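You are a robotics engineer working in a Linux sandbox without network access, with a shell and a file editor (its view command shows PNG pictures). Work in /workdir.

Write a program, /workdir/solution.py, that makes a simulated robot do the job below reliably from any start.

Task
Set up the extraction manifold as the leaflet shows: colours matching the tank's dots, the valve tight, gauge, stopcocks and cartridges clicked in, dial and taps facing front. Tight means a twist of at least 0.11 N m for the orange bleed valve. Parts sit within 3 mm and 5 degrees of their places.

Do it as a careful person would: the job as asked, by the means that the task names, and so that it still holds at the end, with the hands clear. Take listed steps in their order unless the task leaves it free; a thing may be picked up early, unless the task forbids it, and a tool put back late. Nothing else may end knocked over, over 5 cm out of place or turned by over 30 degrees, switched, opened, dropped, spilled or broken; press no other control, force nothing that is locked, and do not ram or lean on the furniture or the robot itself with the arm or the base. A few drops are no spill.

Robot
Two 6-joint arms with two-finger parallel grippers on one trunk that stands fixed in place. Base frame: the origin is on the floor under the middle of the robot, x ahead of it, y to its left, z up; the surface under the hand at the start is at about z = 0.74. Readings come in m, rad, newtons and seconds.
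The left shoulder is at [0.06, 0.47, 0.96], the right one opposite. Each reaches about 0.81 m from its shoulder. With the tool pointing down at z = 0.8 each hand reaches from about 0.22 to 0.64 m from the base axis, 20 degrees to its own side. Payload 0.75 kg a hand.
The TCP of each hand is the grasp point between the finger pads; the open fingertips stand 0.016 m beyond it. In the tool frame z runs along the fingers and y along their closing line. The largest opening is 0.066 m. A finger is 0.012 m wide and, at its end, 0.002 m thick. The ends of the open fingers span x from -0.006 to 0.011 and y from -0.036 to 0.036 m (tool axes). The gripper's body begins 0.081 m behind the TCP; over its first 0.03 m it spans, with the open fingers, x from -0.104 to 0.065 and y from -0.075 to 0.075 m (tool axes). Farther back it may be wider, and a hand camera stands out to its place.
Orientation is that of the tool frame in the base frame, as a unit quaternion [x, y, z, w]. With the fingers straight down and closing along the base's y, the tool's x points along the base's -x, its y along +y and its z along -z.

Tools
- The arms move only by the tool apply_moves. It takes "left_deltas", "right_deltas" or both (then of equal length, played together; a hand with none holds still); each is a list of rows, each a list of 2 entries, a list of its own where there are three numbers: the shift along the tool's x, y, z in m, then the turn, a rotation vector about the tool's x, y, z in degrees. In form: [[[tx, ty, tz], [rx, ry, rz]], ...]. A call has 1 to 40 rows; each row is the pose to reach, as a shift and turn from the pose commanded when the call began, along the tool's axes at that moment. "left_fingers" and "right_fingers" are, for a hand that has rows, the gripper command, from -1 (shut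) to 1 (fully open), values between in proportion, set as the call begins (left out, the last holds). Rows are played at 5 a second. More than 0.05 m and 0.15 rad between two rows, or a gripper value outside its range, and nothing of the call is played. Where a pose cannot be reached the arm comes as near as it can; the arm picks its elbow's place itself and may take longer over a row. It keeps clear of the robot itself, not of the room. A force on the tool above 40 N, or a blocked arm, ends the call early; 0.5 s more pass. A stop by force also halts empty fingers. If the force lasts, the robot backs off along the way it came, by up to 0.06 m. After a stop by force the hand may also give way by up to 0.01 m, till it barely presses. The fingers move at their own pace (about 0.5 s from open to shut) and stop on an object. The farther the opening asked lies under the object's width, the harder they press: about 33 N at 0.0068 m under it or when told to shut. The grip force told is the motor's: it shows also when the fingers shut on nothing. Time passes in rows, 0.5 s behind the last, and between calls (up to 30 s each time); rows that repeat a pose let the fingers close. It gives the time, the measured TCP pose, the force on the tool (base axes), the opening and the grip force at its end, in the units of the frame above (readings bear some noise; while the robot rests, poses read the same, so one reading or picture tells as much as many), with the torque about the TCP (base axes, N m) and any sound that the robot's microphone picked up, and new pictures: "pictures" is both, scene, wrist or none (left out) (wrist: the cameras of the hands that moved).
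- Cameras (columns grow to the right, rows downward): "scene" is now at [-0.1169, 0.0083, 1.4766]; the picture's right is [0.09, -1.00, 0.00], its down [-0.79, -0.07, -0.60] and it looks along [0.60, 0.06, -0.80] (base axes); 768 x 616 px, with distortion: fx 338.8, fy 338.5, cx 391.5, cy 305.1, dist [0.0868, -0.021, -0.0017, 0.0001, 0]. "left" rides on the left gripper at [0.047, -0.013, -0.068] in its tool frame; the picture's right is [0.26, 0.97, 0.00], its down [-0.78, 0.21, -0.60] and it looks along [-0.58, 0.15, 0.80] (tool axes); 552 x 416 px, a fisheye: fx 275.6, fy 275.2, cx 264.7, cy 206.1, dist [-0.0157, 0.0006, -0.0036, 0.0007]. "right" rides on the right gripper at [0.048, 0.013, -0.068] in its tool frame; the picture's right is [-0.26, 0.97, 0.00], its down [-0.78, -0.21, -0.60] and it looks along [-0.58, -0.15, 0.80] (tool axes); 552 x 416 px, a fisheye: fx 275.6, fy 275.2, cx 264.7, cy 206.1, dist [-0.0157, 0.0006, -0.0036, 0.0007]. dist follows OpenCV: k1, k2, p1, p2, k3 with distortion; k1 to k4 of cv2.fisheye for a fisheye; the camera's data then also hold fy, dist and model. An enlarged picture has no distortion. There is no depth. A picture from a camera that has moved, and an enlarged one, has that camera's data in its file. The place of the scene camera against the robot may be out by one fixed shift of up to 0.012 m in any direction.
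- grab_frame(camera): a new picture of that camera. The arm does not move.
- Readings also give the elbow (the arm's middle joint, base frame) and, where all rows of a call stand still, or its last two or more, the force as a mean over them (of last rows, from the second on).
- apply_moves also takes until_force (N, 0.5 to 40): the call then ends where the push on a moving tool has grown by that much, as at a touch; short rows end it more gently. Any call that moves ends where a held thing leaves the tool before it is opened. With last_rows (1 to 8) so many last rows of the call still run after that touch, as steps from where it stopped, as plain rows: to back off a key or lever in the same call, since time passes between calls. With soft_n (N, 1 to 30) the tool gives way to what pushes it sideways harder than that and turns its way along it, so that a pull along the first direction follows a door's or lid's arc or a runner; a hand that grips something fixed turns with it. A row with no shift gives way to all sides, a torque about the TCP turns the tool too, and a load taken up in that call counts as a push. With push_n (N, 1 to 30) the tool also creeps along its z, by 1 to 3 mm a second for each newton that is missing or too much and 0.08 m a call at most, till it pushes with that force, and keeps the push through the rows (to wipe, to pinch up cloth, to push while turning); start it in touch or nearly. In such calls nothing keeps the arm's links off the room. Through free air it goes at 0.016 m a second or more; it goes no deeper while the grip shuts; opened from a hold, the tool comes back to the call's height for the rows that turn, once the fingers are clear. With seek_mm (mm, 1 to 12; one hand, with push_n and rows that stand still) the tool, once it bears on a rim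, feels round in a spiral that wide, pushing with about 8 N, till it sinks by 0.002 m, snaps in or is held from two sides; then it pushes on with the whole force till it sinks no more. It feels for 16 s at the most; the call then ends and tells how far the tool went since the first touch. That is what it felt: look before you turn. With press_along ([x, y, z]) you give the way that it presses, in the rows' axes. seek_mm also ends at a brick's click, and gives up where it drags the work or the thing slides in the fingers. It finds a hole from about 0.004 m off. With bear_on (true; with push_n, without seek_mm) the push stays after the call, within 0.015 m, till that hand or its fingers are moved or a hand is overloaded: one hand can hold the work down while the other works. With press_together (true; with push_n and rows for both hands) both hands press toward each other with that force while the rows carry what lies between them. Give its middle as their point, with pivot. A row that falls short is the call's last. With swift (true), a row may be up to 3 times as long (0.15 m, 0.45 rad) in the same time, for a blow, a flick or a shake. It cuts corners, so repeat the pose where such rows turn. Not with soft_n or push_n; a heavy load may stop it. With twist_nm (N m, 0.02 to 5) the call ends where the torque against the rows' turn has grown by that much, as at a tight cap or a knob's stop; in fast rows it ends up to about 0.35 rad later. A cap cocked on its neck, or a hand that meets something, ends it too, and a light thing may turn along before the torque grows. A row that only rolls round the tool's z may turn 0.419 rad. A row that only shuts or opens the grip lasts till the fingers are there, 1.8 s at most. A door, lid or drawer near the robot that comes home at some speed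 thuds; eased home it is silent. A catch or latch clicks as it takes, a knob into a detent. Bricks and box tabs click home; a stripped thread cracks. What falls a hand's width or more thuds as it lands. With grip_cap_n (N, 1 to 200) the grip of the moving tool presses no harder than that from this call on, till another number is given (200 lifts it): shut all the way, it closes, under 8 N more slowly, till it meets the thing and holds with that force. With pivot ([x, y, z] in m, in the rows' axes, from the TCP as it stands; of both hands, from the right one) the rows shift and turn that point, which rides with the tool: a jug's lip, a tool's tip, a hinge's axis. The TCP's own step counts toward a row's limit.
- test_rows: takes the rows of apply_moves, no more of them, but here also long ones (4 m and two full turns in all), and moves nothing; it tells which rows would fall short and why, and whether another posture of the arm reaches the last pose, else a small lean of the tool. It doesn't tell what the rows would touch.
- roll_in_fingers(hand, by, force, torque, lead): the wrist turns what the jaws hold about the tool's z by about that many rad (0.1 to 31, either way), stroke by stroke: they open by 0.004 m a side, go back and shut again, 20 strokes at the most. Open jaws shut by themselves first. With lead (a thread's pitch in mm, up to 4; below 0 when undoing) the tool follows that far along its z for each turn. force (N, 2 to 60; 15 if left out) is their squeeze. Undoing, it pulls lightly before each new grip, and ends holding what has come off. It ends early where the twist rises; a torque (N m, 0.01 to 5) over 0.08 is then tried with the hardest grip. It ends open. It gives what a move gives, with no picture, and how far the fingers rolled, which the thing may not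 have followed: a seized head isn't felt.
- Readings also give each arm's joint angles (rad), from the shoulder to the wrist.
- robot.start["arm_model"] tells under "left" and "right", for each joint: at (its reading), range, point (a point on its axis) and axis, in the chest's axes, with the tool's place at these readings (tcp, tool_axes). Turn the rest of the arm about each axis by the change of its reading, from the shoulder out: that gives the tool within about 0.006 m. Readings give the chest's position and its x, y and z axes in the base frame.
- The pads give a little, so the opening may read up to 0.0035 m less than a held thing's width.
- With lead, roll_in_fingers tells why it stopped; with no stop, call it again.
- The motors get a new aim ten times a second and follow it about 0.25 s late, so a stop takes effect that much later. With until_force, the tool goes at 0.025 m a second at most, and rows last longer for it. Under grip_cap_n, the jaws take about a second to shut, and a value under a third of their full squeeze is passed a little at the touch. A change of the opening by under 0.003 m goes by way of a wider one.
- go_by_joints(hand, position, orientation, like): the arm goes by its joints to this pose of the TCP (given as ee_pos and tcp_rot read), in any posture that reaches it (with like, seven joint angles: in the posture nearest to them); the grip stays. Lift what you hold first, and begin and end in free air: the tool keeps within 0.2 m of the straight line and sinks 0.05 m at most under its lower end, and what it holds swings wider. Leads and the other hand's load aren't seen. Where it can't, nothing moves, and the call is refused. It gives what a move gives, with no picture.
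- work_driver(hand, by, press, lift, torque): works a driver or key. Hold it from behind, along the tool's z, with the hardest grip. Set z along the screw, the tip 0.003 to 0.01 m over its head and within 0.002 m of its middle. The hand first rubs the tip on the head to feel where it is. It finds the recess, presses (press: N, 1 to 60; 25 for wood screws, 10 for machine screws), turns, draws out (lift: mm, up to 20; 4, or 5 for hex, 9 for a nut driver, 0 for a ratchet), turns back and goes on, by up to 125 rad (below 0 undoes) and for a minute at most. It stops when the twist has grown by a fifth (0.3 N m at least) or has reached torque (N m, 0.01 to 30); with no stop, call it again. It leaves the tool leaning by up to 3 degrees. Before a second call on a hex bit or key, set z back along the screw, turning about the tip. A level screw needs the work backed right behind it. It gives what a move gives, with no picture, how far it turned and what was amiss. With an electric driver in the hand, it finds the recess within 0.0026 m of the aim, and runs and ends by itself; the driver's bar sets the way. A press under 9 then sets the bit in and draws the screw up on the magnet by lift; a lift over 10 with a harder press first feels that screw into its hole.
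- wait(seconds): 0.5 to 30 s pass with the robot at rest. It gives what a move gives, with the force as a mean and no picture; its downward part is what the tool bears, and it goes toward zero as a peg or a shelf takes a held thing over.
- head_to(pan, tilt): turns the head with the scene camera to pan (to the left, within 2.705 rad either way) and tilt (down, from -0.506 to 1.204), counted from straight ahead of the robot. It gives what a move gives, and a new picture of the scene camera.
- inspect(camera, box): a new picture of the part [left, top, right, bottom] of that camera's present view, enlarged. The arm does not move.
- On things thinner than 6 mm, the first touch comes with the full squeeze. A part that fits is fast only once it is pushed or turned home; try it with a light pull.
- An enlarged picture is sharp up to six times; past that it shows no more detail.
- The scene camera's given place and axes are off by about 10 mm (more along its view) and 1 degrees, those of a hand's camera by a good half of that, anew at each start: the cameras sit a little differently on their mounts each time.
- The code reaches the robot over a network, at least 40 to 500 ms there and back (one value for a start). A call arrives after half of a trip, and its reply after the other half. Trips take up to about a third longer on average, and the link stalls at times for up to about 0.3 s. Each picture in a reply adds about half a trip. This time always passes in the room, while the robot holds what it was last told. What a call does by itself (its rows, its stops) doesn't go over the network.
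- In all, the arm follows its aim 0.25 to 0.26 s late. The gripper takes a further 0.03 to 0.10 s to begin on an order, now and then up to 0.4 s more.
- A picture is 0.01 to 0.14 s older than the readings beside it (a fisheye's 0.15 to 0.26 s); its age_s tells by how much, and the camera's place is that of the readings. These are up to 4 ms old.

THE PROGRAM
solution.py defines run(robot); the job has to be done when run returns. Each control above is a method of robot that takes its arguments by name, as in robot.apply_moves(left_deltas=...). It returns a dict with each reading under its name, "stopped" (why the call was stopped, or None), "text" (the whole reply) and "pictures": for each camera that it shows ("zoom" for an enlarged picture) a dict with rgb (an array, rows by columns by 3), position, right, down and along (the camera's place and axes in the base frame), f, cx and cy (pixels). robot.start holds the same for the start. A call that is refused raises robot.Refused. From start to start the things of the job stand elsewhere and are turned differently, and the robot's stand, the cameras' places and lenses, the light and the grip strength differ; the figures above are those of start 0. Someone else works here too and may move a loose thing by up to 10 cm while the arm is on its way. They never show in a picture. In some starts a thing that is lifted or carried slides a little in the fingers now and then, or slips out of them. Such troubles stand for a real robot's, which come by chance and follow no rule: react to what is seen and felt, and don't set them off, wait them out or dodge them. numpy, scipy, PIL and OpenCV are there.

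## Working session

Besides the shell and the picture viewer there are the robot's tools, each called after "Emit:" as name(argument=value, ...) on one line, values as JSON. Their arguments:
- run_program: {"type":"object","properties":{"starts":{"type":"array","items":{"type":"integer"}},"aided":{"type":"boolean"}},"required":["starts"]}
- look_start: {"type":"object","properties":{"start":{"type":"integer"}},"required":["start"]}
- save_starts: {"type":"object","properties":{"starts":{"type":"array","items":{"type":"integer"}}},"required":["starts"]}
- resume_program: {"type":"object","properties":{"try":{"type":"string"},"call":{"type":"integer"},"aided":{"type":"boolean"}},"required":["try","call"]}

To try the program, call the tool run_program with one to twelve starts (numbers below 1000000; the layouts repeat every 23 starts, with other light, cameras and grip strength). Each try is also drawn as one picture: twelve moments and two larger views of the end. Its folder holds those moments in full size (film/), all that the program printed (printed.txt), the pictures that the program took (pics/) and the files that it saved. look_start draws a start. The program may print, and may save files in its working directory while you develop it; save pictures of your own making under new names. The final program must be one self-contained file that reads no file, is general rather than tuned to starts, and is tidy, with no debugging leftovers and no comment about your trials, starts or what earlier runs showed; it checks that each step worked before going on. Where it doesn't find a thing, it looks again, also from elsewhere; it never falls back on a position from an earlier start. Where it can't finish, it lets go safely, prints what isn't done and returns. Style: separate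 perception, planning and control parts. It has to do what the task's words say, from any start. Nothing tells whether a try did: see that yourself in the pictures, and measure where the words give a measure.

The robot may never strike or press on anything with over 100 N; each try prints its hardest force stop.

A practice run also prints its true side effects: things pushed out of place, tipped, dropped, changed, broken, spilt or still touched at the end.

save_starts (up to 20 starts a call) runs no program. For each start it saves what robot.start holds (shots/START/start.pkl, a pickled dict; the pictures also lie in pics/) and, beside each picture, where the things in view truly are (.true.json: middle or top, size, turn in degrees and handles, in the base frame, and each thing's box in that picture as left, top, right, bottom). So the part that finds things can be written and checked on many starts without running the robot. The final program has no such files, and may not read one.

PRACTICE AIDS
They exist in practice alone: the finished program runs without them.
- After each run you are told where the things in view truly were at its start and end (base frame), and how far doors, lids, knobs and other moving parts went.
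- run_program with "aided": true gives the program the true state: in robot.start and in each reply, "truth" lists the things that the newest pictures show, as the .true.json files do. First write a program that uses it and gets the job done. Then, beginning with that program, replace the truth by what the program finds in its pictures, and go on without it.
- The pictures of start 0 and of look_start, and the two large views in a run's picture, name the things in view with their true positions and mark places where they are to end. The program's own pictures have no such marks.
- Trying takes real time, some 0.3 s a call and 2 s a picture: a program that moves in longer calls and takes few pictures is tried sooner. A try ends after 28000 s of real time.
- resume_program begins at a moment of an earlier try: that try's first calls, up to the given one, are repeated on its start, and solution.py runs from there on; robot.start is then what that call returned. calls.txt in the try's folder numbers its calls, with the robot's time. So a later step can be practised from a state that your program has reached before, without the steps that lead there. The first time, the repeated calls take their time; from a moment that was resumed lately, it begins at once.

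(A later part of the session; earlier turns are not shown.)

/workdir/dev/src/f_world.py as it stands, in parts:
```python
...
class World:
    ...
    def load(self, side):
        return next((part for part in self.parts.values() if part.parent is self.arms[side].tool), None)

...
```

```bash
cd /workdir; cat dev/src/c_things.py; cat dev/x4.py
```

```text
# The things of the job. Each stands on the origin of its frame, with its front toward -x.

TABLE_TOP = 0.74
BOARD = 10 * MM
SEATS = {RED: 82, YELLOW: 41, GREEN: -41, BLUE: -82}
PORT_Y, PORT_TOP = 158, 52.2
TANK_FLOOR, RIM = 14, 112
RACK_FLOOR, RACK_TOP = 3, 40
LID_SKIRT, LID_PLATE, LID_PORT = 6.5, 16.5, 23.7
STOPCOCK_TOP = 30.8
TUBE_ROW, CARTRIDGE_ROW, FITTING_ROW, STOPCOCK_ROW = 89.5, 29.8, -29.8, -89.5
COLUMNS = (81, 27, -27, -81)


def tank_shape():
    s = Shape()
    s.box((-55.6, 55.6), (-181.7, 181.7), (0, 7.1), WHITE, TOP_EDGES)
    s.box((-44, 44), (-109, 109), (7, TANK_FLOOR), UNKNOWN, NO_EDGES)
    for k in (-1, 1):
        s.box((-18.7, 18.7), (k * 115, k * 178.6), (7, 39.6), WHITE, TOP_EDGES)
        s.post(0, k * PORT_Y, (39.6, PORT_TOP), 8.3, BRASS, 4.6)
        s.box((k * 44.1, k * 49.8), (-114.8, 114.8), (RIM - 0.1, RIM), MINT, TOP_EDGES)
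        s.box((-49.8, 49.8), (k * 109.2, k * 114.8), (RIM - 0.1, RIM), MINT, TOP_EDGES)
        s.box((k * 44, k * 50), (-115, 115), (7, RIM), GLASS)
        s.box((-50, 50), (k * 109, k * 115), (7, RIM), GLASS)
    s.rod((18, -PORT_Y, 22), (42, -PORT_Y, 22), 4, BRASS, traced=NO_EDGES)
    for colour, y in SEATS.items():
        s.rod((-50.3, y, 96), (-50.5, y, 96), 8.99, colour, traced=TOP_EDGES)
    return s.done()


def tray_shape():
    s = Shape()
    s.box((-122.9, 115.8), (-114.7, 114.7), (-6.7, 0), GREY)
    for y in COLUMNS:
        s.post(TUBE_ROW, y, (0, 27.6), 13, GREY, 8.7, TOP_EDGES)
        s.post(CARTRIDGE_ROW, y, (0, 27.5), 13, GREY, 8.6, NO_EDGES)
        s.post(STOPCOCK_ROW, y, (0, 7), 7, GREY, 3.4, NO_EDGES)
    for y in (-54, 54):
        s.post(FITTING_ROW, y, (0, 11), 8.5, GREY, 4.6, NO_EDGES)
    return s.done()


def mat_shape():
    s = Shape()
    s.box((-120, 120), (-125, 125), (-6.7, 0), GREY)
    return s.done()


def slab_shape(x, y, z, paint):
    s = Shape()
    s.box(x, y, z, paint, NO_EDGES)
    return s.done()


def rack_shape(_):
    s = Shape()
    s.box((-41, 41), (-105.9, 105.9), (0, RACK_FLOOR), WHITE, TOP_EDGES)
    s.box((-22, 22), (-106, 106), (RACK_TOP - 3, RACK_TOP), WHITE, TOP_EDGES)
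    for k in (-1, 1):
        s.box((-20, 20), (k * 100, k * 103), (RACK_FLOOR, RACK_TOP - 3), UNKNOWN, NO_EDGES)
    for y in SEATS.values():
        s.post(0, y, (RACK_TOP, RACK_TOP + 0.05), 8.8, HOLE, traced=TOP_EDGES)
        s.post(0, y, (RACK_FLOOR, 11), 11.5, UNKNOWN, traced=NO_EDGES)
    s.post(0, 0, (RACK_FLOOR, RACK_TOP - 3), 4, UNKNOWN, traced=NO_EDGES)
    s.post(0, 0, (RACK_TOP, 87.5), 7.8, BLACK)
    return s.done()


def lid_shape(_):
    s = Shape()
    s.box((-43, 43), (-108, 108), (0, LID_SKIRT), UNKNOWN, NO_EDGES)
    s.box((-52, 52), (-117.5, 117.5), (LID_SKIRT, LID_PLATE), WHITE, TOP_EDGES)
    for colour, y in SEATS.items():
        s.post(0, y, (LID_PLATE, LID_PLATE + 0.2), 13.45, colour, traced=TOP_EDGES)
        s.post(0, y, (LID_PLATE, LID_PORT), 6.1, WHITE, 3.1)
    s.post(0, 0, (LID_PLATE, 25.8), 7.8, BLACK)
    s.post(0, 0, (25.8, 43.9), 10.8, BLACK)
    return s.done()


def tube_shape(colour):
    s = Shape()
    s.post(0, 0, (0, 75), 7.95, GLASS)
    s.post(0, 0, (52.5, 71.3), 8.02, colour, 8)
    return s.done()


def stopcock_shape(colour):
    s = Shape()
    s.post(0, 0, (0, 6.8), 2.5, colour)
    s.post(0, 0, (6.8, STOPCOCK_TOP), 5.9, colour, 3.3)
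    s.rod((-8.2, 0, 14.8), (6.7, 0, 14.8), 3.8, WHITE)
    s.box((-14.9, -8.2), (-1.3, 1.3), (9.0, 20.6), WHITE)
    return s.done()


def cartridge_shape(colour):
    s = Shape()
    s.post(0, 0, (0, 9), 2.5, WHITE)
    s.post(0, 0, (9, 46.5), 7.7, WHITE)
    s.post(0, 0, (46.5, 70.8), 7.7, UNKNOWN, traced=NO_EDGES)
    s.post(0, 0, (46.5, 66.2), 7.8, colour)
    s.post(0, 0, (70.8, 72), 10.45, colour, 6.5)
    return s.done()


def gauge_shape(_):
    s = Shape()
    s.post(0, 0, (0, 11), 4, BRASS)
    s.post(0, 0, (11, 19), 6.5, BRASS)
    s.rod((9, 0, 39.5), (-10.5, 0, 39.5), 20.75, BLACK)
    s.rod((-10.5, 0, 39.5), (-10.55, 0, 39.5), 18.5, WHITE, traced=TOP_EDGES)
    return s.done()


def valve_shape(_):
    s = Shape()
    s.post(0, 0, (0, 4.7), 4, GLASS)
    s.post(0, 0, (4.7, 11), 3.9, BRASS)
    s.post(0, 0, (11, 17.7), 6.5, BRASS)
    s.post(0, 0, (17.7, 28), 12.85, ORANGE)
    s.post(0, 0, (28, 30.4), 11.5, ORANGE, traced=NO_EDGES)
    s.post(0, 0, (30.4, 30.45), 11.5, LIT_ORANGE, traced=TOP_EDGES)
    return s.done()


# The hand, in the tool's frame. A finger's frame lies at its side of the opening.

FINGERTIP = np.array([3.5, 0, 16]) * MM
WIDEST = 66 * MM
PAD_GIVE = 1.2 * MM


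def finger_shape(side):
    sections = [(16, (-1.5, 8.5), (-0.1, 1.4)), (-25, (-17, 16.4), (4.2, 19.8)), (-40, (-23.5, 21), (5.7, 25.5)),
                (-48, (-28, 30), (6.5, 28)), (-72, (-28, 30), (7, 28))]
    s = Shape()
    for k, (front, back) in enumerate(zip(sections, sections[1:])):
        s.block([(xs[i], side * ys[j], z) for i in (0, 1) for j in (0, 1) for z, xs, ys in (back, front)],
                ROBOT, NO_EDGES if k else ALL_EDGES)
    return s.done()


def palm_shape(side):
    s = Shape()
    s.box((-24, 26), (-77, 77), (-99, -72), ROBOT, NO_EDGES)
    s.box((-40, 18), (-45, 45), (-135, -85), ROBOT, NO_EDGES)
    s.box((-114, -40), (-23, 23), (-136, -95), ROBOT, NO_EDGES)
    s.box((26, 66), (side * 1, -side * 27), (-92, -68), GLASS)
    s.rod((0, 0, -135), (0, 0, -225), 40, ROBOT, traced=NO_EDGES)
    return s.done()


def limb_shape(length):
    s = Shape()
    s.post(0, 0, (-30, length), 45, ROBOT, traced=NO_EDGES)
    return s.done()


class Kind:
    """A kind of loose part: how it can be held, how it can lie, and how it goes to its seat.

    A hold is a height, the width there, the headings that it allows (None: any) and a cost. A rest is a tilt and a
    spin, in degrees. The part enters its seat by its depth, and is clear of all around the seat at its rise. Where the
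    hand has no room to take it all the way down, it may slide down by itself by one of its drops.
    """

    HEADINGS = np.arange(0, 360, 15)
    DEPTH, SHALLOW = 5 * MM, 3 * MM

    def __init__(self, name, shape, paint, holds, rests, yaws, depth, rise, drops=(0,)):
        self.name, self.shape, self.paint, self.yaws = name, shape, paint, np.array(yaws) * DEG
        self.round = len(yaws) == len(self.HEADINGS)
        self.rests = [rot_y(tilt * DEG) @ rot_z(spin * DEG) for tilt, spin in rests]
        self.depth, self.rise, self.drops = depth * MM, rise * MM, np.array(drops) * MM
        self.bulky = len(rests) == 1
        self.clicks = name in ('gauge', 'stopcock', 'cartridge')
        self.mistakes = np.array({'gauge': [180], 'stopcock': range(30, 331, 15)}.get(name, [])) * DEG
        self.wobble = {'gauge': 3, 'stopcock': 7, 'cartridge': 14}.get(name, 0)
        self.elbow = {'lid': (1.25, 0.95), 'rack': (1.1, 0.7)}.get(name, (0.95, 0.45))
        self.lean_to_see = (32 if name == 'valve' else 14) * DEG
        leans = np.r_[-20:21:10, 25:56:5] if self.bulky else np.r_[-130:-59:15, -50:51:10, 60:136:15]
        skin, finger = shape(RED).skin(1.5 * MM if not self.bulky else 6 * MM), finger_shape(1)
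        found = []
        for height, width, headings, cost in holds:
            for lean in leans * DEG:
                fits = None
                for heading in np.array(self.HEADINGS if headings is None else headings) * DEG:
                    R = leaning(heading, lean)
                    grasp = pose(EZ * height * MM - R @ (FINGERTIP - EZ * (self.DEPTH if abs(lean) < 1 else self.SHALLOW)), R)
                    if fits is None or not self.round:
                        fits = self.fits(apply(inv(grasp), skin), width * MM, finger)
                    if fits:
                        found.append((grasp, width * MM, cost))
        self.grasps, self.widths, self.costs = (np.array(column) for column in zip(*found))

    @staticmethod
    def fits(points, width, finger):
        """Whether the fingers can shut to the width on a part's points, and pass by those that jut out."""
        points[:, 1] = np.abs(points[:, 1]) - width / 2
        jutting = points[points[:, 1] > 3.2 * MM]
        passed = np.vstack([jutting - EY * way * MM for way in range(0, 8, 2)])
        return all(not len(some) or finger.distance(some).min() > room
                   for some, room in ((points[points[:, 1] > 0], -0.3 * MM), (passed, 1.2 * MM)))


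def make_kinds():
    any_yaw, astride, upright = Kind.HEADINGS, (0, 15, 165, 180, 195, 345), (0, 0)
    kinds = [
        Kind('valve', valve_shape, ORANGE, [(24, 25.6, None, 0)], [upright, (63, 0), (90, 0), (180, 0)], any_yaw, 11, 25),
        Kind('gauge', gauge_shape, BLACK, [(39, 42, (0, 180), 0), (44, 20.7, (90, 270), 0.3)],
             [upright, (90, 0), (90, 180), (63, 90), (63, 270)], [0], 11, 25),
        Kind('rack', rack_shape, WHITE, [(76, 15.4, None, 0), (81, 15.4, None, 0.3)], [upright], [0, 180],
             RIM - TANK_FLOOR, 110, (0, 4)),
        Kind('tube', tube_shape, None, [(68, 16, None, 0), (55, 16, None, 0.3), (38, 16, None, 0.6)],
             [upright, (90, 0)], any_yaw, RACK_TOP - RACK_FLOOR, 105, (0, 7, 14, 21, 27)),
        Kind('lid', lid_shape, WHITE, [(36, 21.6, None, 0)], [upright], [0], LID_SKIRT, 25),
        Kind('stopcock', stopcock_shape, None,
             [(25, 12, None, 0), (27.5, 12, None, 0.4), (29, 12, None, 1), (20, 12, astride, 0.3), (16, 12, astride, 0.3)],
             [upright, (90, 108), (90, 252), (90, 54), (90, 306), (90, 0)], [0], 6.4, 22),
        Kind('cartridge', cartridge_shape, None,
             [(42, 15.4, None, 0), (58, 15.7, None, 0.2), (26, 15.4, None, 0.1), (18, 15.4, None, 0.5), (12, 15.4, None, 1)],
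             [upright, (88, 0), (180, 0)], any_yaw, 7, 22)]
    return {kind.name: kind for kind in kinds}
"""Development harness: logging, overlays, state dumps."""
exec(open('/workdir/dev/lib.py').read())
import re,traceback
def log(*a):
    with open('log.txt','a') as f: print(*a,file=f)
class D: n=0; truth=None; shots=0; reply=None; job=None; t=0; fits=[]; views=False; t0=time.time(); known={}
def wrap_(cls,name):
    def deco(f):
        old=getattr(cls,name); setattr(cls,name,lambda *a,**k:f(old,*a,**k)); return f
    return deco
@wrap_(Link,'call')
def _(old,s,name,**kw):
    try: r=old(s,name,**kw)
    finally: D.n+=1
    D.reply=r; D.t=r.get('t',D.t)
    for h in SIDES:
        if h+'_ft_force' in r and norm(r[h+'_ft_force'])>33 and name!='inspect': log('   FORCE call',D.n,h,'%.0f'%norm(r[h+'_ft_force']),'elbow %.2f'%r[h+'_joint angles'][3])
    if r.get('truth'): D.truth=r['truth']; track(r['truth'])
    extra=[l for l in r['text'].split('\n') if re.search('heard|went since|stopped|short|amiss|rolled',l)]
    if extra: log('   call',D.n,name,extra)
    return r
def part_of(w,name):
    ws=name.split(); col={v:k for k,v in COLOURS.items()}.get(ws[0]); return w.parts.get((ws[-1],col))
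def track(truth):
    for t in truth:
        p=part_of(D.job.world,t['name']) if D.job else None; o=D.known.get(t['name'])
        if o and p is not D.part and (norm(np.subtract(t['centre'],o['centre']))>4*MM or abs(t['tilt']-o['tilt'])>8) and not (p and p.seated and o.get('own')): log('   TRUTH call',D.n,t['name'],'moved',o['centre'],'->',t['centre'],'tilt',o['tilt'],t['tilt'])
        D.known[t['name']]=dict(t,own=p is D.part)
D.part=None
def true_of(part):
    for t in D.truth or []:
        if part_of(D.job.world,t['name']) is part: return t
def err(part):
    t=true_of(part)
    if not t: return ''
    s='err %s tilt %s/%.0f'%(((part.middle()-t['centre'])/MM).round(1),t['tilt'],angle_between(part.world[:3,2],EZ)/DEG)
    if not part.kind.round and t['tilt']<20: s+=' yaw %.0f/%.1f'%(wrap((t['yaw']+90)*DEG)/DEG,math.atan2(part.world[1,0],part.world[0,0])/DEG)
    return s
@wrap_(Fit,'__init__')
def _(old,s,*a): old(s,*a); s.kept=False; D.fits.append(s)
@wrap_(Fit,'keep')
def _(old,s): old(s); s.kept=True
def sup(f,t,v):
    m=[e.matched[e.owner==e.targets.index(t)] for e in f.edges if e.view is v and t in e.targets]; m=np.concatenate(m) if m else np.zeros(0)
    return '%.0f/%d'%(100*m.sum()/max(len(m),1),len(m))
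def save(s,f,name):
    for v,tg in f.sightings:
        cv2.imwrite('v%03d_%s.jpg'%(D.shots,name.replace(' ','_')),draw(v,tg,s.scenery(),f),[1,85])
        if D.views: pickle.dump(dict(truth=D.truth,scene=v.camera is s.camera,image=(v.image*255).round().clip(0,255).astype(np.uint8),f=v.f,centre=v.centre,cam=v.camera.world,things={t.name:t.world for t in s.things()},targets=[getattr(t,'name',None) for t in tg],body={h:[b.world for b in a.body] for h,a in s.arms.items()}),open('view%03d.pkl'%D.shots,'wb'))
        D.shots+=1
@wrap_(World,'study')
def _(old,s,targets,cameras,*a,**k):
    D.fits=[]; t0=time.process_time(); before=targets[0].local.copy(); ok=old(s,targets,cameras,*a,**k)
    f=next((f for f in D.fits[::-1] if f.kept),D.fits[0]); n=D.shots; save(s,f,targets[0].name); show=list(targets)+list(k.get('besides',[]))[:1]
    log('  v%d'%n,'ok' if ok else 'FAIL','%d/%d'%(D.fits.index(f)+1,len(D.fits)),'+'.join(c[0] for c in cameras),*[t.name.split()[-1]+' '+','.join(sup(f,t,v) for v,_ in f.sightings) for t in show],*['f%.0f'%(100*np.mean([f.support(t)[0] for t in s.arms[c].fingers])) for c in cameras if c!='scene'],'s%.1f'%f.surprise(),d6(step_between(before,targets[0].local)).round(1),err(targets[0]) if isinstance(targets[0],Part) else '',*(['alt']+['%.2f'%g.support(targets[0])[0] for g in D.fits] if len(D.fits)>1 else []))
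    D.fits=[]; return ok
@wrap_(World,'turn_to_match')
def _(old,s,part,fit):
    b=part.world; n=len(D.fits); old(s,part,fit)
    if len(D.fits)>n: log('  TURNED',part.name,d6(step_between(b,part.world))[5],'%.2f -> %.2f'%(fit.support(part)[0],D.fits[-1].support(part)[0]))
@wrap_(World,'study_fingers')
def _(old,s,side):
    D.fits=[]; a=s.arms[side]; b=a.camera.local.copy(); old(s,side); f=D.fits[0]; save(s,f,'fingers')
    log('  v%d fingers'%(D.shots-1),side,*['%.2f/%d'%f.support(t) for t in a.fingers],'s%.1f'%f.surprise(),d6(step_between(b,a.camera.local)).round(1))
@wrap_(Finder,'pin')
def _(old,s,thing,view,pixel):
    D.fits=[]; ok=old(s,thing,view,pixel); w=s.world
    if D.fits and (view.camera is not w.camera or D.part or not ok):
        f=D.fits[-1]; save(w,f,'pin_'+thing.name); log('  v%d pin'%(D.shots-1),thing.name,ok,*['%.2f'%g.support(thing)[0] for g in D.fits],thing.middle().round(3),err(thing) if isinstance(thing,Part) else '')
    D.fits=[]; return ok
@wrap_(Finder,'survey')
def _(old,s):
    old(s); w=s.world; log('SURVEY call',D.n,'tank',w.tank.world[:3,3].round(3),'lost',[t.name for t in [w.tank,w.tray,w.mat,*w.parts.values()] if not t.found],'lying',[p.name for p in w.parts.values() if p.found and p.world[2,2]<.9])
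def plan_log(old,s,part):
    t0=time.process_time(); l=old(s,part)
    if D.part is not part: return l
    if l is None: log('PLAN',part.name,'none'); return l
    R=l.grasp[:3,:3]; tl=lambda T:'%.0f@%.0f'%(angle_between(T[:3,2],-EZ)/DEG,math.atan2(T[1,1],T[0,1])/DEG-90)
    log('PLAN call',D.n,part.name,l.side,'final'+(' ASKEW' if l.spot.cost else '') if l.spot.final else 'to %s tilt %.0f'%(l.spot.place[:2,3].round(2),angle_between(l.spot.place[:3,2],EZ)/DEG)+(' SOCKET' if l.spot.carrier else ''),'h %.0f'%(apply(l.grasp,FINGERTIP-EZ*Kind.DEPTH)[2]/MM),'lean %.0f'%(math.atan2(-R[2,0],-R[2,2])/DEG),'pick',tl(part.world@l.grasp),'put',tl(l.spot.place@l.grasp),'gap %.1f'%((l.taking.opening-l.width)/2/MM) if l.taking else 'held','drop %.0f'%(l.spot.drop/MM) if l.spot.drop else '','%.1fs'%(time.process_time()-t0))
    return l
wrap_(Planner,'leg')(plan_log); wrap_(Planner,'twist')(plan_log)
_lower=Fitter.lower
def lower(hand,tool_at,*a):
    n=D.n; h=_lower(hand,tool_at,*a); log('  lower %.1f calls %d'%(h/MM,D.n-n),'off',((hand.arm.tool.world-tool_at(0))[:2,3]/MM).round(1)); return h
Fitter.lower=staticmethod(lower)
@wrap_(Fitter,'bring')
def _(old,s,part,leg):
    n=D.n; f=old(s,part,leg); a=s.hands[leg.side].arm
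    log('  hover call',D.n,d6(step_between(f(0)@part.local,part.world)).round(1),'inhand',d6(step_between(inv(leg.grasp),part.local)).round(1),'w %.1f'%(a.width/MM),'calls',D.n-n); return f
@wrap_(Fitter,'press_home')
def _(old,s,part,leg):
    log('PRESS_HOME call',D.n,part.name,'fast',part.fast,'misfit',(np.array(s.world.misfit(part))/[MM,MM,DEG,DEG]).round(1)); old(s,part,leg)
    log('  home',err(part))
_click=Fitter.click
def click(hand,part,tool_at,*a):
    n=D.n
    try: _click(hand,part,tool_at,*a)
    finally: log('  click calls %d'%(D.n-n),'off',((hand.arm.tool.world-tool_at(0))[:3,3]/MM).round(1))
Fitter.click=staticmethod(click)
@wrap_(Fitter,'tighten')
def _(old,s,v):
    tw=[]; f=Hand.follow
    def follow(h,path,*a,**k):
        r=f(h,path,*a,**k)
        if k.get('rest')==3: z=h.arm.tool.world[:3,2]; tw.append('%.0f'%(100*r[h.side+'_wrist_torque']@z/z[2] if 0 else 100*(r[h.side+'_wrist_torque']@z)/z[2])); D.arc=(h.side,len(path),angle_between(z,-EZ)/DEG)
        return r
    Hand.follow=follow; D.arc=None
    try: old(s,v)
    finally: Hand.follow=f; log('  tighten call',D.n,D.arc,' '.join(tw),(true_of(v) or {}).get('centre'))
@wrap_(World,'accept')
def _(old,s,part):
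    m=s.misfit(part); old(s,part); t=true_of(part); log('SEATED call',D.n,'t %.0f'%D.t,'real %.0f'%(time.time()-D.t0),part.name,'misfit %.1f %.1f %.1f %.1f'%(m[0]/MM,m[1]/MM,m[2]/DEG,m[3]/DEG),*([t['centre'],t['yaw'],t['tilt']] if t else []))
@wrap_(Job,'install')
def _(old,s,part):
    dump(s,part.name.replace(' ','_')+'.pkl'); D.part=part; old(s,part); D.part=None
D.mishaps=0; D.most=9; D.limit=4200
@wrap_(Job,'step')
def _(old,s,part):
    if D.mishaps>=D.most or time.time()-D.t0>D.limit: raise SystemError('dev abort')
    try: return old(s,part)
    except Mishap as m: D.mishaps+=1; log('MISHAP call',D.n,part.name,m,'|',' < '.join(f.name for f in traceback.extract_tb(m.__traceback__)[::-1] if f.name not in ('_','<lambda>'))[:80]); raise
@wrap_(Job,'recover')
def _(old,s,*a):
    try: return old(s,*a)
    except Mishap as m: D.mishaps+=1; log('MISHAP in recover',D.n,m,'|',' < '.join(f.name for f in traceback.extract_tb(m.__traceback__)[::-1] if f.name not in ('_','<lambda>'))[:80]); raise
def dump(job,name):
    link=job.scout.link; robot=link.robot; link.robot=None
    try: pickle.dump((job,D.n),open(name,'wb'))
    finally: link.robot=robot
    with open('dumps.txt','a') as f: print(name,D.n,file=f)
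def load(robot,name):
    job,D.n=pickle.load(open(name,'rb')); job.scout.link.robot=robot; D.job=job; D.truth=robot.start.get('truth')
    w=job.world; kinds=make_kinds(); w.tank.shape,w.tray.shape,w.mat.shape=tank_shape(),tray_shape(),mat_shape()
    for (k,c),p in w.parts.items(): p.kind=kinds[k]; p.shape=p.kind.shape(c)
    job.scout.prepare=lambda:None
    return job
def say(tag,h):
    r=D.reply; log(tag,'F',r.get(h+'_ft_force'),'w',r.get(h+'_gripper_width'),'g',r.get(h+'_grasp_force'),'tq',r.get(h+'_wrist_torque'))
def go(robot,name=None):
    j=D.job=load(robot,name) if name else Job(robot)
    if name: del j.scout.prepare; Scout.prepare=lambda s:None
    try: j.run()
    except Exception: log(traceback.format_exc())
    log('FINAL',truths('stopcock','cartridge'))
    log('END call',D.n,'t %.0f'%D.t,'real %.0f'%(time.time()-D.t0),'cpu %.0f'%time.process_time(),'undone',[p.name for p in j.world.parts.values() if not p.seated])
def auto(robot,*runs):
    """Resume with the dump whose arms stand as the robot's do."""
    import glob
    for r in runs:
        for f in glob.glob('/workdir/runs/%s/dumps.txt'%r):
            d=f[:-9]; times={l.split()[0]:float(l.split()[1]) for l in open(d+'calls.txt') if l[:1].isdigit()}
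            for l in open(f):
                name,n=l.split()
                if abs(times.get(n,-99)-robot.start['t'])<6:
                    j,_=pickle.load(open(d+name,'rb'))
                    if all(norm(a.angles-np.array(robot.start[h+'_joint angles'])[Chain.USED])<0.02 for h,a in j.world.arms.items()):
                        log('RESUME',d,name,n); return go(robot,d+name)
    log('no dump for',robot.start['t'])
def truths(*words):
    return ' | '.join('%s z%.0f y%.0f t%.0f'%(t['name'].replace('extraction ','')[:10],t['centre'][2]*1000,t['yaw'],t['tilt']) for t in D.truth or [] if any(w in t['name'] for w in words) and t['centre'][2]>0.85)
```

```bash
cd /workdir; ls runs/044_start56 | head -40; ls runs/044_start56/pics | head -60; head -45 runs/044_start56/calls.txt | cut -c1-150; cat runs/044_start56/pics/010_zoom.json; ls shots; python3 -c "
import pickle
m=pickle.load(open('mosaics/0.pkl','rb')); print(m.keys(), m['whole'].keys(), list(m['truth'].items())[:2], m['tiles'][0].keys(), len(m['tiles']))"
```

```text
calls.txt
dumps.txt
film
film.png
gauge.pkl
green_stopcock.pkl
lid.pkl
log.txt
pics
printed.txt
solution.py
v000_pin_blue_cartridge.jpg
v001_pin_gauge.jpg
v002_pin_gauge.jpg
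v003_fingers.jpg
v004_fingers.jpg
v005_fingers.jpg
v006_fingers.jpg
v007_tank.jpg
v008_tank.jpg
v009_rack.jpg
v010_tank.jpg
v011_tank.jpg
v012_tray.jpg
v013_valve.jpg
v014_valve.jpg
v015_valve.jpg
v016_valve.jpg
v017_valve.jpg
v018_valve.jpg
v019_valve.jpg
v020_valve.jpg
v021_valve.jpg
v022_valve.jpg
v023_valve.jpg
v024_valve.jpg
v025_valve.jpg
v026_valve.jpg
v027_valve.jpg
v028_valve.jpg
000_left.json
000_left.png
000_right.json
000_right.png
000_scene.json
000_scene.png
009_scene.json
009_scene.png
011_zoom.json
011_zoom.png
012_zoom.json
012_zoom.png
013_zoom.json
013_zoom.png
014_zoom.json
014_zoom.png
015_zoom.json
015_zoom.png
017_zoom.json
017_zoom.png
018_zoom.json
018_zoom.png
020_zoom.json
020_zoom.png
021_zoom.json
021_zoom.png
022_zoom.json
022_zoom.png
024_zoom.json
024_zoom.png
025_zoom.json
025_zoom.png
026_zoom.json
026_zoom.png
027_zoom.json
027_zoom.png
029_zoom.json
029_zoom.png
030_zoom.json
030_zoom.png
031_zoom.json
031_zoom.png
032_zoom.json
032_zoom.png
034_zoom.json
034_zoom.png
035_zoom.json
035_zoom.png
036_zoom.json
036_zoom.png
038_zoom.json
038_zoom.png
039_zoom.json
039_zoom.png
040_zoom.json
040_zoom.png
042_zoom.json
042_zoom.png
043_zoom.json
043_zoom.png
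1 10.6 s go_by_joints
2 11.8 s wait
3 15.3 s apply_moves
4 16.2 s go_by_joints
5 17.4 s wait
6 19.3 s apply_moves
7 20.5 s head_to
8 21.8 s wait
9 22.0 s inspect
10 22.3 s inspect
11 22.7 s inspect
12 25.4 s inspect
13 26.7 s inspect
14 30.7 s inspect
15 35.0 s inspect
16 37.9 s inspect
17 40.1 s inspect
18 42.8 s inspect
19 44.5 s inspect
20 46.4 s inspect
21 47.9 s inspect
22 49.5 s inspect
23 50.4 s inspect
24 51.8 s inspect
25 54.5 s inspect
26 56.5 s inspect
27 58.3 s inspect
28 60.1 s inspect
29 62.0 s inspect
30 63.6 s inspect
31 65.2 s inspect
32 67.6 s inspect
33 69.2 s inspect
34 70.8 s inspect
35 72.4 s inspect
36 74.3 s apply_moves
37 75.5 s wait
38 75.7 s inspect
39 77.2 s apply_moves
40 78.4 s wait
41 78.6 s inspect
42 79.0 s inspect
43 80.4 s apply_moves
44 81.6 s wait
45 81.7 s inspect
0
1
10
11
2
3
4
5
6
7
8
9
dict_keys(['start', 'whole', 'tiles', 'truth', 'reply']) dict_keys(['position', 'right', 'down', 'along', 'f', 'cx', 'cy', 'fy', 'dist', 'model', 'age_s', 'rgb']) [('white tube rack', {'name': 'white tube rack', 'centre': [0.387, 0.41, 0.794], 'size': [0.212, 0.082, 0.088], 'yaw': -91.0, 'tilt': 0, 'foot_top_z': [0.75, 0.838]}), ('cream manifold lid', {'name': 'cream manifold lid', 'centre': [0.624, 0.205, 0.764], 'size': [0.236, 0.106, 0.045], 'yaw': -85.0, 'tilt': 3, 'foot_top_z': [0.739, 0.789]})] dict_keys(['position', 'right', 'down', 'along', 'f', 'cx', 'cy', 'age_s', 'rgb']) 15cat: runs/044_start56/pics/010_zoom.json: No such file or directory
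```

```bash
cd /workdir; cat dev/src/i_job.py
```

```text
class Mover:
    """Takes the hands from place to place. While one works, the other waits at its side."""

    def __init__(self, link, planner):
        self.planner, self.world, self.parked = planner, planner.world, set()
        self.hands = {side: Hand(link, arm) for side, arm in self.world.arms.items()}

    def go(self, side, T, **options):
        """Take a hand to a pose. False where there is no free way."""
        hand = self.hands[side]
        path = self.planner.way(side, hand.angles_for(T))
        if path:
            self.parked.discard(side)
            hand.follow(path, **options)
        return bool(path)

    def park(self, *sides):
        for side in sides:
            places = (pose([0.27, 0.42 * SIDES[side], z], leaning(0, 0.15)) for z in (1.03, 1.1))
            if side not in self.parked and not any(self.go(side, T) for T in places):
                raise Mishap('no free way to the side was found')
            self.parked.add(side)

    def travel(self, side, T, **options):
        """Take a hand to a pose, if need be by way of its side, once the other is out of the way."""
        self.park(*(other for other in SIDES if other != side))
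        if not self.go(side, T, **options):
            self.park(side)
            if not self.go(side, T, **options):
                raise Mishap('no free way was found')

    def peer(self, side, point, distance, heading, lean):
        """Bring a hand's camera to look at a point, leaning more if need be. False where it cannot."""
        arm = self.world.arms[side]
        for more in (0, 0.15, 0.3, 0.45):
            R = leaning(heading, lean + more)
            T = pose(point - R @ (arm.camera.local[:3, 3] + unit([-0.12, 0, 1]) * distance), R)
            goal = arm.angles_for(T)
            if arm.chain.room(goal) > 0.08 and self.planner.gap(side, T) > 15 * MM and self.planner.way(side, goal):
                self.travel(side, T)
                return True
        return False

    def get_clear(self, side):
        """From wherever a mishap left it, take a hand up and away."""
        hand, load = self.hands[side], self.world.load(side)
        if load and hand.arm.width < 1.5 * MM:
            self.world.lose(load)
        if self.world.load(side):
            hand.shift(EZ * float(np.clip(self.world.tank.world[2, 3] + 0.15 - load.points()[:, 2].min(), 0, load.kind.rise)))
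        else:
            hand.grip(min(hand.arm.width + 8 * MM, WIDEST), grip_cap_n=200)
            hand.shift(-hand.arm.tool.world[:3, 2] * 35 * MM)
        hand.shift(EZ * 30 * MM)


class Scout:
    """Gets to know the room and the robot's own errors, and seeks what is lost."""

    def __init__(self, link, mover):
        self.link, self.mover, self.world, self.finder = link, mover, mover.world, Finder(mover.world)

    def prepare(self):
        world, eyes = self.world, self.world.eyes
        self.mover.park(*SIDES)
        picture = self.link.call('head_to', pan=0.0, tilt=0.88)['pictures']['scene']
        world.put(world.camera, camera_pose(picture), spread((9, 9, 18), 0.7))
        eyes.balances['scene'] = eyes.zoom('scene', Finder.FIELD).balance([world.table])
        self.finder.chart_table()
        self.finder.survey()
        for side, hand in self.mover.hands.items():
            eyes.balances[side] = eyes.zoom(side, Finder.FIELD * [1, 0.25, 1] + EY * 0.3 * SIDES[side]).balance(world.scenery())
            for opening in (16 * MM, WIDEST):
                hand.grip(opening)
                world.study_fingers(side)
        if not world.tank.found:
            self.search(world.tank)
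        for side in SIDES:
            self.calibrate(side)
        self.mover.park(*SIDES)
        self.finder.chart_table()
        world.back.state, world.back.parent = world.back.world, None

    def calibrate(self, side):
        """Look at known things from several postures, so that the arm's offsets come out."""
        world, s = self.world, SIDES[side]
        near = [thing for thing in ([world.mat, *world.of_kind('rack'), *world.of_kind('lid')] if s > 0 else [world.tray]) if thing.found]
        near = min(near, key=lambda thing: norm(thing.middle() - world.arms[side].chain.shoulder), default=world.tank)
        for target, offset, distance, heading, lean in ((world.tank, (0, s * 0.05, 0.09), 0.25, -0.6, 0.6),
                                                        (world.tank, (0, s * 0.1, 0.09), 0.22, -1.3, 0.5),
                                                        (near, (0, 0, 0.06), 0.25, 0.2, 0.3)):
            if self.mover.peer(side, target.world[:3, 3] + offset, distance, s * heading, lean):
                upright = [part for part in world.parts.values() if part.found and part is not target and part.world[2, 2] > 0.9]
                cases = [{}, {world.arms[side].joints: np.eye(6) * (1.5 * DEG) ** 2}]
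                world.study([target], [side], cases=cases, besides=upright * (target is near), least=0.45)

    def search(self, thing):
        """Look for a lost thing with the hands' cameras: where it was last, then all over the table."""
        world = self.world
        spots = [np.array([x, y, TABLE_TOP + 0.03]) for x in (0.36, 0.5, 0.64) for y in (-0.42, -0.21, 0, 0.21, 0.42)]
        for spot in sorted(spots, key=lambda spot: norm(spot - thing.world[:3, 3])):
            side = 'left' if spot[1] > 0 else 'right'
            outward = spot - world.arms[side].chain.shoulder
            if self.mover.peer(side, spot, 0.32, math.atan2(outward[1], outward[0]), 0.1):
                self.finder.find_lost(side, spot + 0.13 * np.array([[-1, -1, 0], [-1, 1, 0], [1, -1, 0], [1, 1, 0]]))
            if thing.found:
                return
        raise Mishap('it is not found')


class Fitter:
    """What the hands do with a part. Each step raises a Mishap where it does not work."""

    HOVER, WATCH, ASKEW = 3.5 * MM, 14 * MM, 3 * DEG
    KNOB_OPENING, KNOB_GRIP, PITCH, THREAD, TIGHT = 34 * MM, 18, 1 * MM, 4 * MM, 0.11

    def __init__(self, mover, finder):
        self.mover, self.world, self.planner, self.hands, self.finder = mover, mover.world, mover.planner, mover.hands, finder
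        self.attempt = None

    def approach(self, part, leg):
        """Bring the hand over a part and look at it. False where it lies otherwise than was planned for."""
        world, hand, planned = self.world, self.hands[leg.side], part.world @ leg.grasp
        self.attempt = leg.side, planned
        watch = shifted(planned, leg.taking.back + EZ * 20 * MM)
        if hand.chain.room(hand.arm.angles_for(watch)) < 0.02:
            watch = shifted(planned, leg.taking.back)
        self.mover.travel(leg.side, watch, **hand.fingers(leg.taking.opening))
        near = [thing for thing in (world.tank, world.tray) if thing.found and Obstacles([thing]).gaps(part.points()).min() < 15 * MM]
        cases = [{part: part.slid(0.3, 1)}, {part: part.slid(0.3 if part.parent else 5, 10)}]
        trusted, least = part.sure or part.world[2, 2] > 0.9, 0.45 if part.sure or part.bulky else 0.55
        seen = trusted and world.study([part], [leg.side], cases=cases, besides=near + world.riders(part), least=least)
        if not (seen or world.stuck(part)):
            view = not part.bulky and world.eyes.zoom(leg.side, part.points(), 30 * MM)
            if not (view and self.finder.pin(part, view, view.project(apply(part.world, part.shape.heart(part.paint))))):
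                world.lose(part)
                raise Mishap('it is not seen where it was')
        first, part.sure = not part.sure, True
        step, cost = step_between(planned, part.world @ leg.grasp), leg.taking.cost
        leg.taking = self.planner.leaving(leg.side, part, part.world @ leg.grasp, part.world, leg.width)
        as_planned = norm(step[:3]) < 6 * MM and norm(step[3:]) < 0.12 and leg.taking and leg.taking.cost < cost + 1
        return as_planned and not (first and self.in_seat(part))

    def grasp(self, part, leg):
        hand = self.hands[leg.side]
        if abs(hand.arm.width - leg.taking.opening) > 2 * MM:
            hand.grip(leg.taking.opening)
        hand.arrive(part.world @ leg.grasp, leg.taking.back)
        hand.grip(0, grip_cap_n=200)
        if abs(hand.arm.width + PAD_GIVE - leg.width) > 2.5 * MM:
            part.sure = False
            raise Mishap('the fingers did not shut on it')
        self.world.belief.attach(part, hand.arm.tool)

    def take(self, part, leg):
        """Grasp a part and lift it. False where it then sits otherwise in the fingers than was planned for."""
        self.grasp(part, leg)
        if part.fast:
            raise Mishap('it has clicked in where it stood')
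        lift = part.kind.rise if self.world.misfit(part)[0] < 20 * MM else 0
        self.hands[leg.side].shift(EZ * max(lift, Planner.LIFT))
        self.look_in_hand(part, [leg.side], (1, 4, 9))
        slip = step_between(leg.grasp, inv(part.local))
        return norm(slip[:3]) < 4 * MM and norm(slip[3:]) < 7 * DEG

    def look_in_hand(self, part, cameras, slips, carrier=None, mouth=None):
        """See how the part sits in the fingers, after one of these slips, and where its carrier is if one is given."""
        targets = [part, carrier] if carrier else [part]
        cases = [{part: part.slipped(slip)} for slip in slips]
        if carrier:
            cases = [{**case, carrier: carrier.slid(0.3, 0.1)} for case in cases]
            cases.append({part: part.slipped(1), carrier: carrier.slid(6, 2)})
        aim = part.points() if mouth is None else np.vstack([part.points(), mouth])
        part.sure = self.world.study(targets, cameras, aim, cases, least=0.4 if mouth is None else 0.33)
        if not part.sure:
            raise Mishap('it is not seen in the fingers, or its seat is not')

    def bring(self, part, leg):
        """Carry the part until it hovers exactly over its spot. Gives the tool's pose for each height over that."""
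        hand, carrier, drop = self.hands[leg.side], leg.spot.carrier, leg.spot.drop
        spot = Frame(inv(carrier.world) @ leg.spot.place, carrier) if carrier else Frame(leg.spot.place)
        depth, rise = (part.kind.depth, part.kind.rise) if carrier else (0, 30 * MM)

        def tool_at(height):
            return shifted(spot.world, EZ * height) @ inv(part.local)

        def look():
            mouth = apply(spot.world, [[0, 0, depth], [0, 0, depth - 8 * MM]])
            self.look_in_hand(part, [leg.side, 'scene'] if carrier else [leg.side], (0.2, 1.5, 4, 9), carrier, mouth)
            if norm(step_between(hand.arm.tool.world, tool_at(0))[3:]) > 20 * DEG:
                raise Mishap('it has turned in the fingers')

        self.attempt = leg.side, tool_at(0)
        self.mover.travel(leg.side, tool_at(rise))
        if rise > depth + self.WATCH + 20 * MM:
            hand.follow(hand.line(tool_at(depth + self.WATCH + 10 * MM)))
        hand.arrive(tool_at(depth + self.WATCH), EZ * 10 * MM)
        look()
        leaving = self.planner.leaving(leg.side, part, tool_at(drop), shifted(spot.world, EZ * drop), leg.width)
        if not leaving or leaving.cost > 6:
            raise Mishap('there is no room for the hand as it holds the part')
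        for attempt in range(5):
            hand.arrive(tool_at(depth + self.HOVER), EZ * 10 * MM)
            if attempt == 0 and carrier:
                look()
            if not carrier or norm((inv(spot.world) @ part.world)[:2, 3]) < 0.5 * MM:
                break
        return tool_at

    @staticmethod
    def lower(hand, tool_at, drop=0.0):
        """Let the part down until it bears lightly, or has only its drop to go. Gives how far short of that it stays."""
        def height():
            return hand.arm.tool.world[2, 3] - tool_at(drop)[2, 3]

        aim, step = height(), 8 * MM
        while aim > (0 if drop else -5 * MM) and height() - aim < (3.5 if aim >= 0 else 1.5) * MM:
            aim, step = max(aim - step, 0) if aim > 0 else aim - 1.7 * MM, 14 * MM
            hand.stroke(hand.angles_for(tool_at(drop + aim)), free=False)
        return height()

    @staticmethod
    def click(hand, part, tool_at, aims):
        """Push a part until it snaps in: by small strokes to these heights (mm), which are gentlest, and then by feel."""
        for aim in () if part.fast else aims:
            hand.stroke(hand.angles_for(tool_at(aim * MM)), free=False)
            if part.fast or hand.arm.tool.world[2, 3] - tool_at(0)[2, 3] > 5.5 * MM:
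                break
        for force in (9, 14):
            if not part.fast:
                hand.press(force, seek_mm=2.5)
        if not part.fast:
            raise Mishap('it did not click')

    def enter(self, hand, part, tool_at):
        """Put a stem into a port that does not click. If it bears on the rim, feel for the hole."""
        inside = part.kind.depth - 3.5 * MM
        if self.lower(hand, tool_at) > inside:
            hand.arrive(tool_at(part.kind.depth + self.HOVER), EZ * 10 * MM)
            hand.press(8, seek_mm=2.5)
        if hand.arm.tool.world[2, 3] - tool_at(0)[2, 3] > inside:
            raise Mishap('it did not go down')

    def place(self, part, leg):
        hand, spot = self.hands[leg.side], leg.spot
        tool_at = self.bring(part, leg)
        if spot.final and part.kind.clicks:
            self.click(hand, part, tool_at, (2.5, 0, -1.5, -3, -5) if part.kind.name == 'cartridge' else ())
        elif spot.carrier and part.kind.name in ('valve', 'stopcock'):
            self.enter(hand, part, tool_at)
        elif self.lower(hand, tool_at, spot.drop) > (min(4 * MM, 0.4 * (part.kind.depth - spot.drop)) if spot.carrier else 10 * MM):
            raise Mishap('it did not go down')
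        self.let_go(part, spot.carrier, max(hand.arm.tool.world[2, 3] - tool_at(0)[2, 3], 0) if spot.drop else 0)

    def let_go(self, part, carrier, fall=0.0):
        """Open the fingers, draw back, and see how the part stands after it has slid down so far."""
        world, side = self.world, self.world.holder(part)
        hand, width = self.hands[side], world.arms[side].width + PAD_GIVE
        world.belief.attach(part, None)
        access = self.planner.leaving(side, part, hand.arm.tool.world, part.world, width)
        access = access or Access(width + 6 * MM, -hand.arm.tool.world[:3, 2] * Planner.BACK, 0)
        hand.grip(access.opening)
        part.state = shifted(part.state, -EZ * fall)
        hand.shift(access.back)
        cases = [{part: part.moved(part.world, shift, turn)} for shift, turn in ((1, (2, 2, 5)), (4, (8, 8, 15)))]
        if carrier:
            cases = [{**case, carrier: carrier.slid(0.7, 0.3)} for case in cases]
        besides = world.riders(part) + ([carrier] if carrier else [])
        if not (world.study([part], [side, 'scene'], cases=cases, besides=besides) or world.stuck(part)):
            world.lose(part)
            raise Mishap('it did not stay where it was put')

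    def in_seat(self, part):
        """Whether the part is in its seat, though it may be turned there, or not be home."""
        aside, above, tilt, _ = self.world.misfit(part)
        if self.world.stuck(part):
            return aside < 10 * MM
        return aside < 2.2 * MM and abs(above) < (7 if part.name == 'valve' else 3) * MM and tilt < 4.5 * DEG

    def press_home(self, part, leg):
        """Turn a part that stands in its seat as the leg says, and click it in."""
        hand = self.hands[leg.side]
        self.grasp(part, leg)
        turn = step_between(part.world, leg.spot.place)[5]
        turns = np.linspace(0, turn, math.ceil(abs(turn) / (8 * DEG)) + 1)
        tools = np.array([part.world @ pose(rotation=rot_z(some)) @ inv(part.local) for some in turns])
        if abs(turn) > self.ASKEW:
            hand.follow(hand.angles_for(tools[1:]))
            hand.stroke(hand.angles_for(tools[-1]), free=False)
        faced = hand.arm.tool.world
        self.click(hand, part, lambda height: shifted(faced, EZ * height), (-1.5, -3))
        self.let_go(part, leg.spot.carrier)

    def tighten(self, valve):
        """Turn the valve down stroke by stroke. The grip is light, so that it slips soon after the valve is tight.

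        Two idle strokes tell how much of the twist is the arm's own friction. The others drag the tank a little, so there
        is a look after every few, and the next ones draw it back.
        """
        world, idle, twists, self.attempt = self.world, [], [], None
        side, arc = self.planner.swing(valve, self.KNOB_OPENING)
        if side is None or len(arc) < 6:
            raise Mishap('there is no room to turn it')
        hand, sink = self.hands[side], (len(arc) - 2) * 5 / 360 * self.PITCH

        def look():
            sunk = valve.moved(valve.world, (0.3, 0.3, 2), 1)
            cases = [{world.tank: world.tank.slid(shift, shift / 3), valve: sunk} for shift in (1, 6)]
            if not world.study([valve, world.tank], [side, 'scene'], valve.points(), cases):
                world.lose(valve)
                raise Mishap('it is not seen in its port')
            return world.misfit(valve)[1]

        def sweep(origin, pull):
            tools = origin @ arc[1::2]
            tools[:, :3, 3] += np.linspace(0, pull, len(tools))
            reply = hand.follow(hand.angles_for(tools), rest=3)
            along = hand.arm.tool.world[:3, 2]
            return reply[f'{side}_wrist_torque'] @ along / along[2]

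        def turn(origin, pull):
            hand.grip(0, grip_cap_n=self.KNOB_GRIP)
            if abs(hand.arm.width + PAD_GIVE - valve.kind.widths[0]) > 3 * MM:
                raise Mishap('the fingers did not shut on it')
            twists.append(sweep(origin, pull) - np.mean(idle))
            hand.grip(self.KNOB_OPENING, grip_cap_n=200)

        def done():
            beyond, last = (len(twists) * sink - thread) / self.PITCH, np.array(twists[-3:]) - self.TIGHT
            return beyond > 2.5 or (beyond > 0.15 and len(last) == 3 and last.min() > 0 and last.mean() > 0.04)

        world.belief.attach(valve, world.tank)
        self.mover.travel(side, shifted(pose(valve.world[:3, 3]) @ arc[0], EZ * 30 * MM), **hand.fingers(self.KNOB_OPENING))
        left = look()
        thread = self.THREAD if left > 1.2 * MM else self.PITCH / 2
        home = Frame(inv(world.camera.world) @ world.seat(valve), world.camera)
        while not done():
            pull = np.clip((home.world - world.seat(valve))[:3, 3] * [1, 1, 0] / 4, -1.5 * MM, 1.5 * MM)
            for k in range(4):
                origin = pose(world.seat(valve)[:3, 3] + EZ * (max(thread - len(twists) * sink, 0) - MM))
                if k == 0:
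                    hand.arrive(origin @ arc[0], EZ * 30 * MM)
                else:
                    hand.follow(hand.angles_for(origin @ arc[-3:1:-2]))
                    hand.stroke(hand.angles_for(origin @ arc[0]))
                if len(idle) < 2:
                    idle.append(sweep(origin, pull))
                else:
                    turn(origin, pull)
                if done():
                    break
            hand.shift(EZ * 30 * MM)
            left = look()
        valve.fast = left < 1.5 * MM and max(np.median(twists[-3:]), np.median(twists[-7:])) > self.TIGHT
        if not valve.fast:
            raise Mishap('it did not get tight')

    def put_away(self, part):
        """Set a held part down gently on the free table, and leave it there."""
        side, T = self.world.holder(part), self.planner.aside(part)
        if T is None:
            raise Mishap('no place to set it down was found')
        self.mover.travel(side, shifted(T, EZ * 35 * MM))
        self.lower(self.hands[side], lambda height: shifted(T, EZ * height))
        self.world.lose(part)
        self.mover.get_clear(side)
        self.mover.park(side)


# ======================================================================================
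# The job
# ======================================================================================


class Job:
    """Fits the parts in the leaflet's order. Each step is chosen by the part's state, so that a mishap is made good."""

    ORDER = ('valve', 'gauge', 'rack', 'tube', 'lid', 'stopcock', 'cartridge')
    MISHAPS, STEPS = 6, 30

    def __init__(self, robot):
        link = Link(robot)
        self.world = World(link)
        self.planner = Planner(self.world)
        self.mover = Mover(link, self.planner)
        self.scout = Scout(link, self.mover)
        self.fitter = Fitter(self.mover, self.scout.finder)

    def step(self, part):
        world, fitter = self.world, self.fitter
        if not part.found:
            return self.scout.search(part)
        held = world.holder(part)
        there = not held and part.sure and fitter.in_seat(part)
        if there and part.name == 'valve' and not part.fast:
            return fitter.tighten(part)
        home = there and (part.fast or not part.kind.clicks)
        if home and abs(world.misfit(part)[3]) < fitter.ASKEW:
            return world.accept(part)
        settled = not held and part.kind.clicks and fitter.in_seat(part)
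        leg = self.planner.twist(part) if settled else self.planner.leg(part)
        if leg is None:
            raise Mishap('no way to grasp and place it was found')
        if held:
            fitter.place(part, leg)
        elif fitter.approach(part, leg):
            if settled:
                fitter.press_home(part, leg)
            elif fitter.take(part, leg):
                fitter.place(part, leg)
        return None

    def recover(self, part, mishaps):
        """After a mishap. A part that is still held is lifted for one more try; else the hands clear the view for a review."""
        world = self.world
        if self.fitter.attempt:
            part.shunned.append(self.fitter.attempt)
        self.fitter.attempt = None
        was_near = world.misfit(part)[0] < 20 * MM
        if world.holder(part) and world.stuck(part):
            self.fitter.let_go(part, world.carrier(part)[0])
        busy = [side for side in SIDES if side not in self.mover.parked]
        for side in busy:
            self.mover.get_clear(side)
        if world.holder(part) and mishaps == 1:
            return
        self.mover.park(*busy)
        if world.holder(part) and mishaps > 2 and (not part.sure or self.planner.leg(part) is None):
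            self.fitter.put_away(part)
        if was_near and not part.found:
            self.scout.finder.try_seat(part)
        self.scout.finder.review()

    def install(self, part):
        self.world.in_work, mishaps, upset = part, 0, False
        for _ in range(self.STEPS):
            try:
                if upset:
                    self.recover(part, mishaps)
                    upset = False
                if mishaps < self.MISHAPS:
                    self.step(part)
            except Mishap as mishap:
                print(f'{part.name}: {mishap}')
                mishaps, upset = mishaps + 1, True
            if part.seated or mishaps >= self.MISHAPS + 3 * upset:
                break
        if not part.seated:
            part.failures += 1
            self.withdraw()

    def withdraw(self):
        """Put down what is held, and take the hands to their sides."""
        for side, _ in itertools.product(SIDES, range(5)):
            try:
                if self.world.load(side):
                    self.fitter.put_away(self.world.load(side))
                self.mover.park(side)
            except Mishap as mishap:
                print(f'{side} hand: {mishap}')

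    def complete(self, parts):
        for part in parts:
            if not part.seated and part.failures < 2:
                self.install(part)

    def work(self):
        self.scout.prepare()
        earlier = []
        for name in self.ORDER:
            parts = self.planner.order(self.world.of_kind(name))
            for part in parts + parts:
                self.complete([part, *earlier])
            earlier += parts
            if not all(part.seated for part in earlier):
                return
        self.mover.park(*SIDES)
        self.scout.finder.check_lid()
        self.complete(earlier)

    def run(self):
        try:
            self.work()
        except (Mishap, np.linalg.LinAlgError) as mishap:
            print(f'Stopped: {mishap}')
        self.withdraw()
        undone = [part.name for part in self.world.parts.values() if not part.seated]
        print('Not done: ' + ', '.join(undone) if undone else 'The manifold is set up.')


def run(robot):
    Job(robot).run()
```

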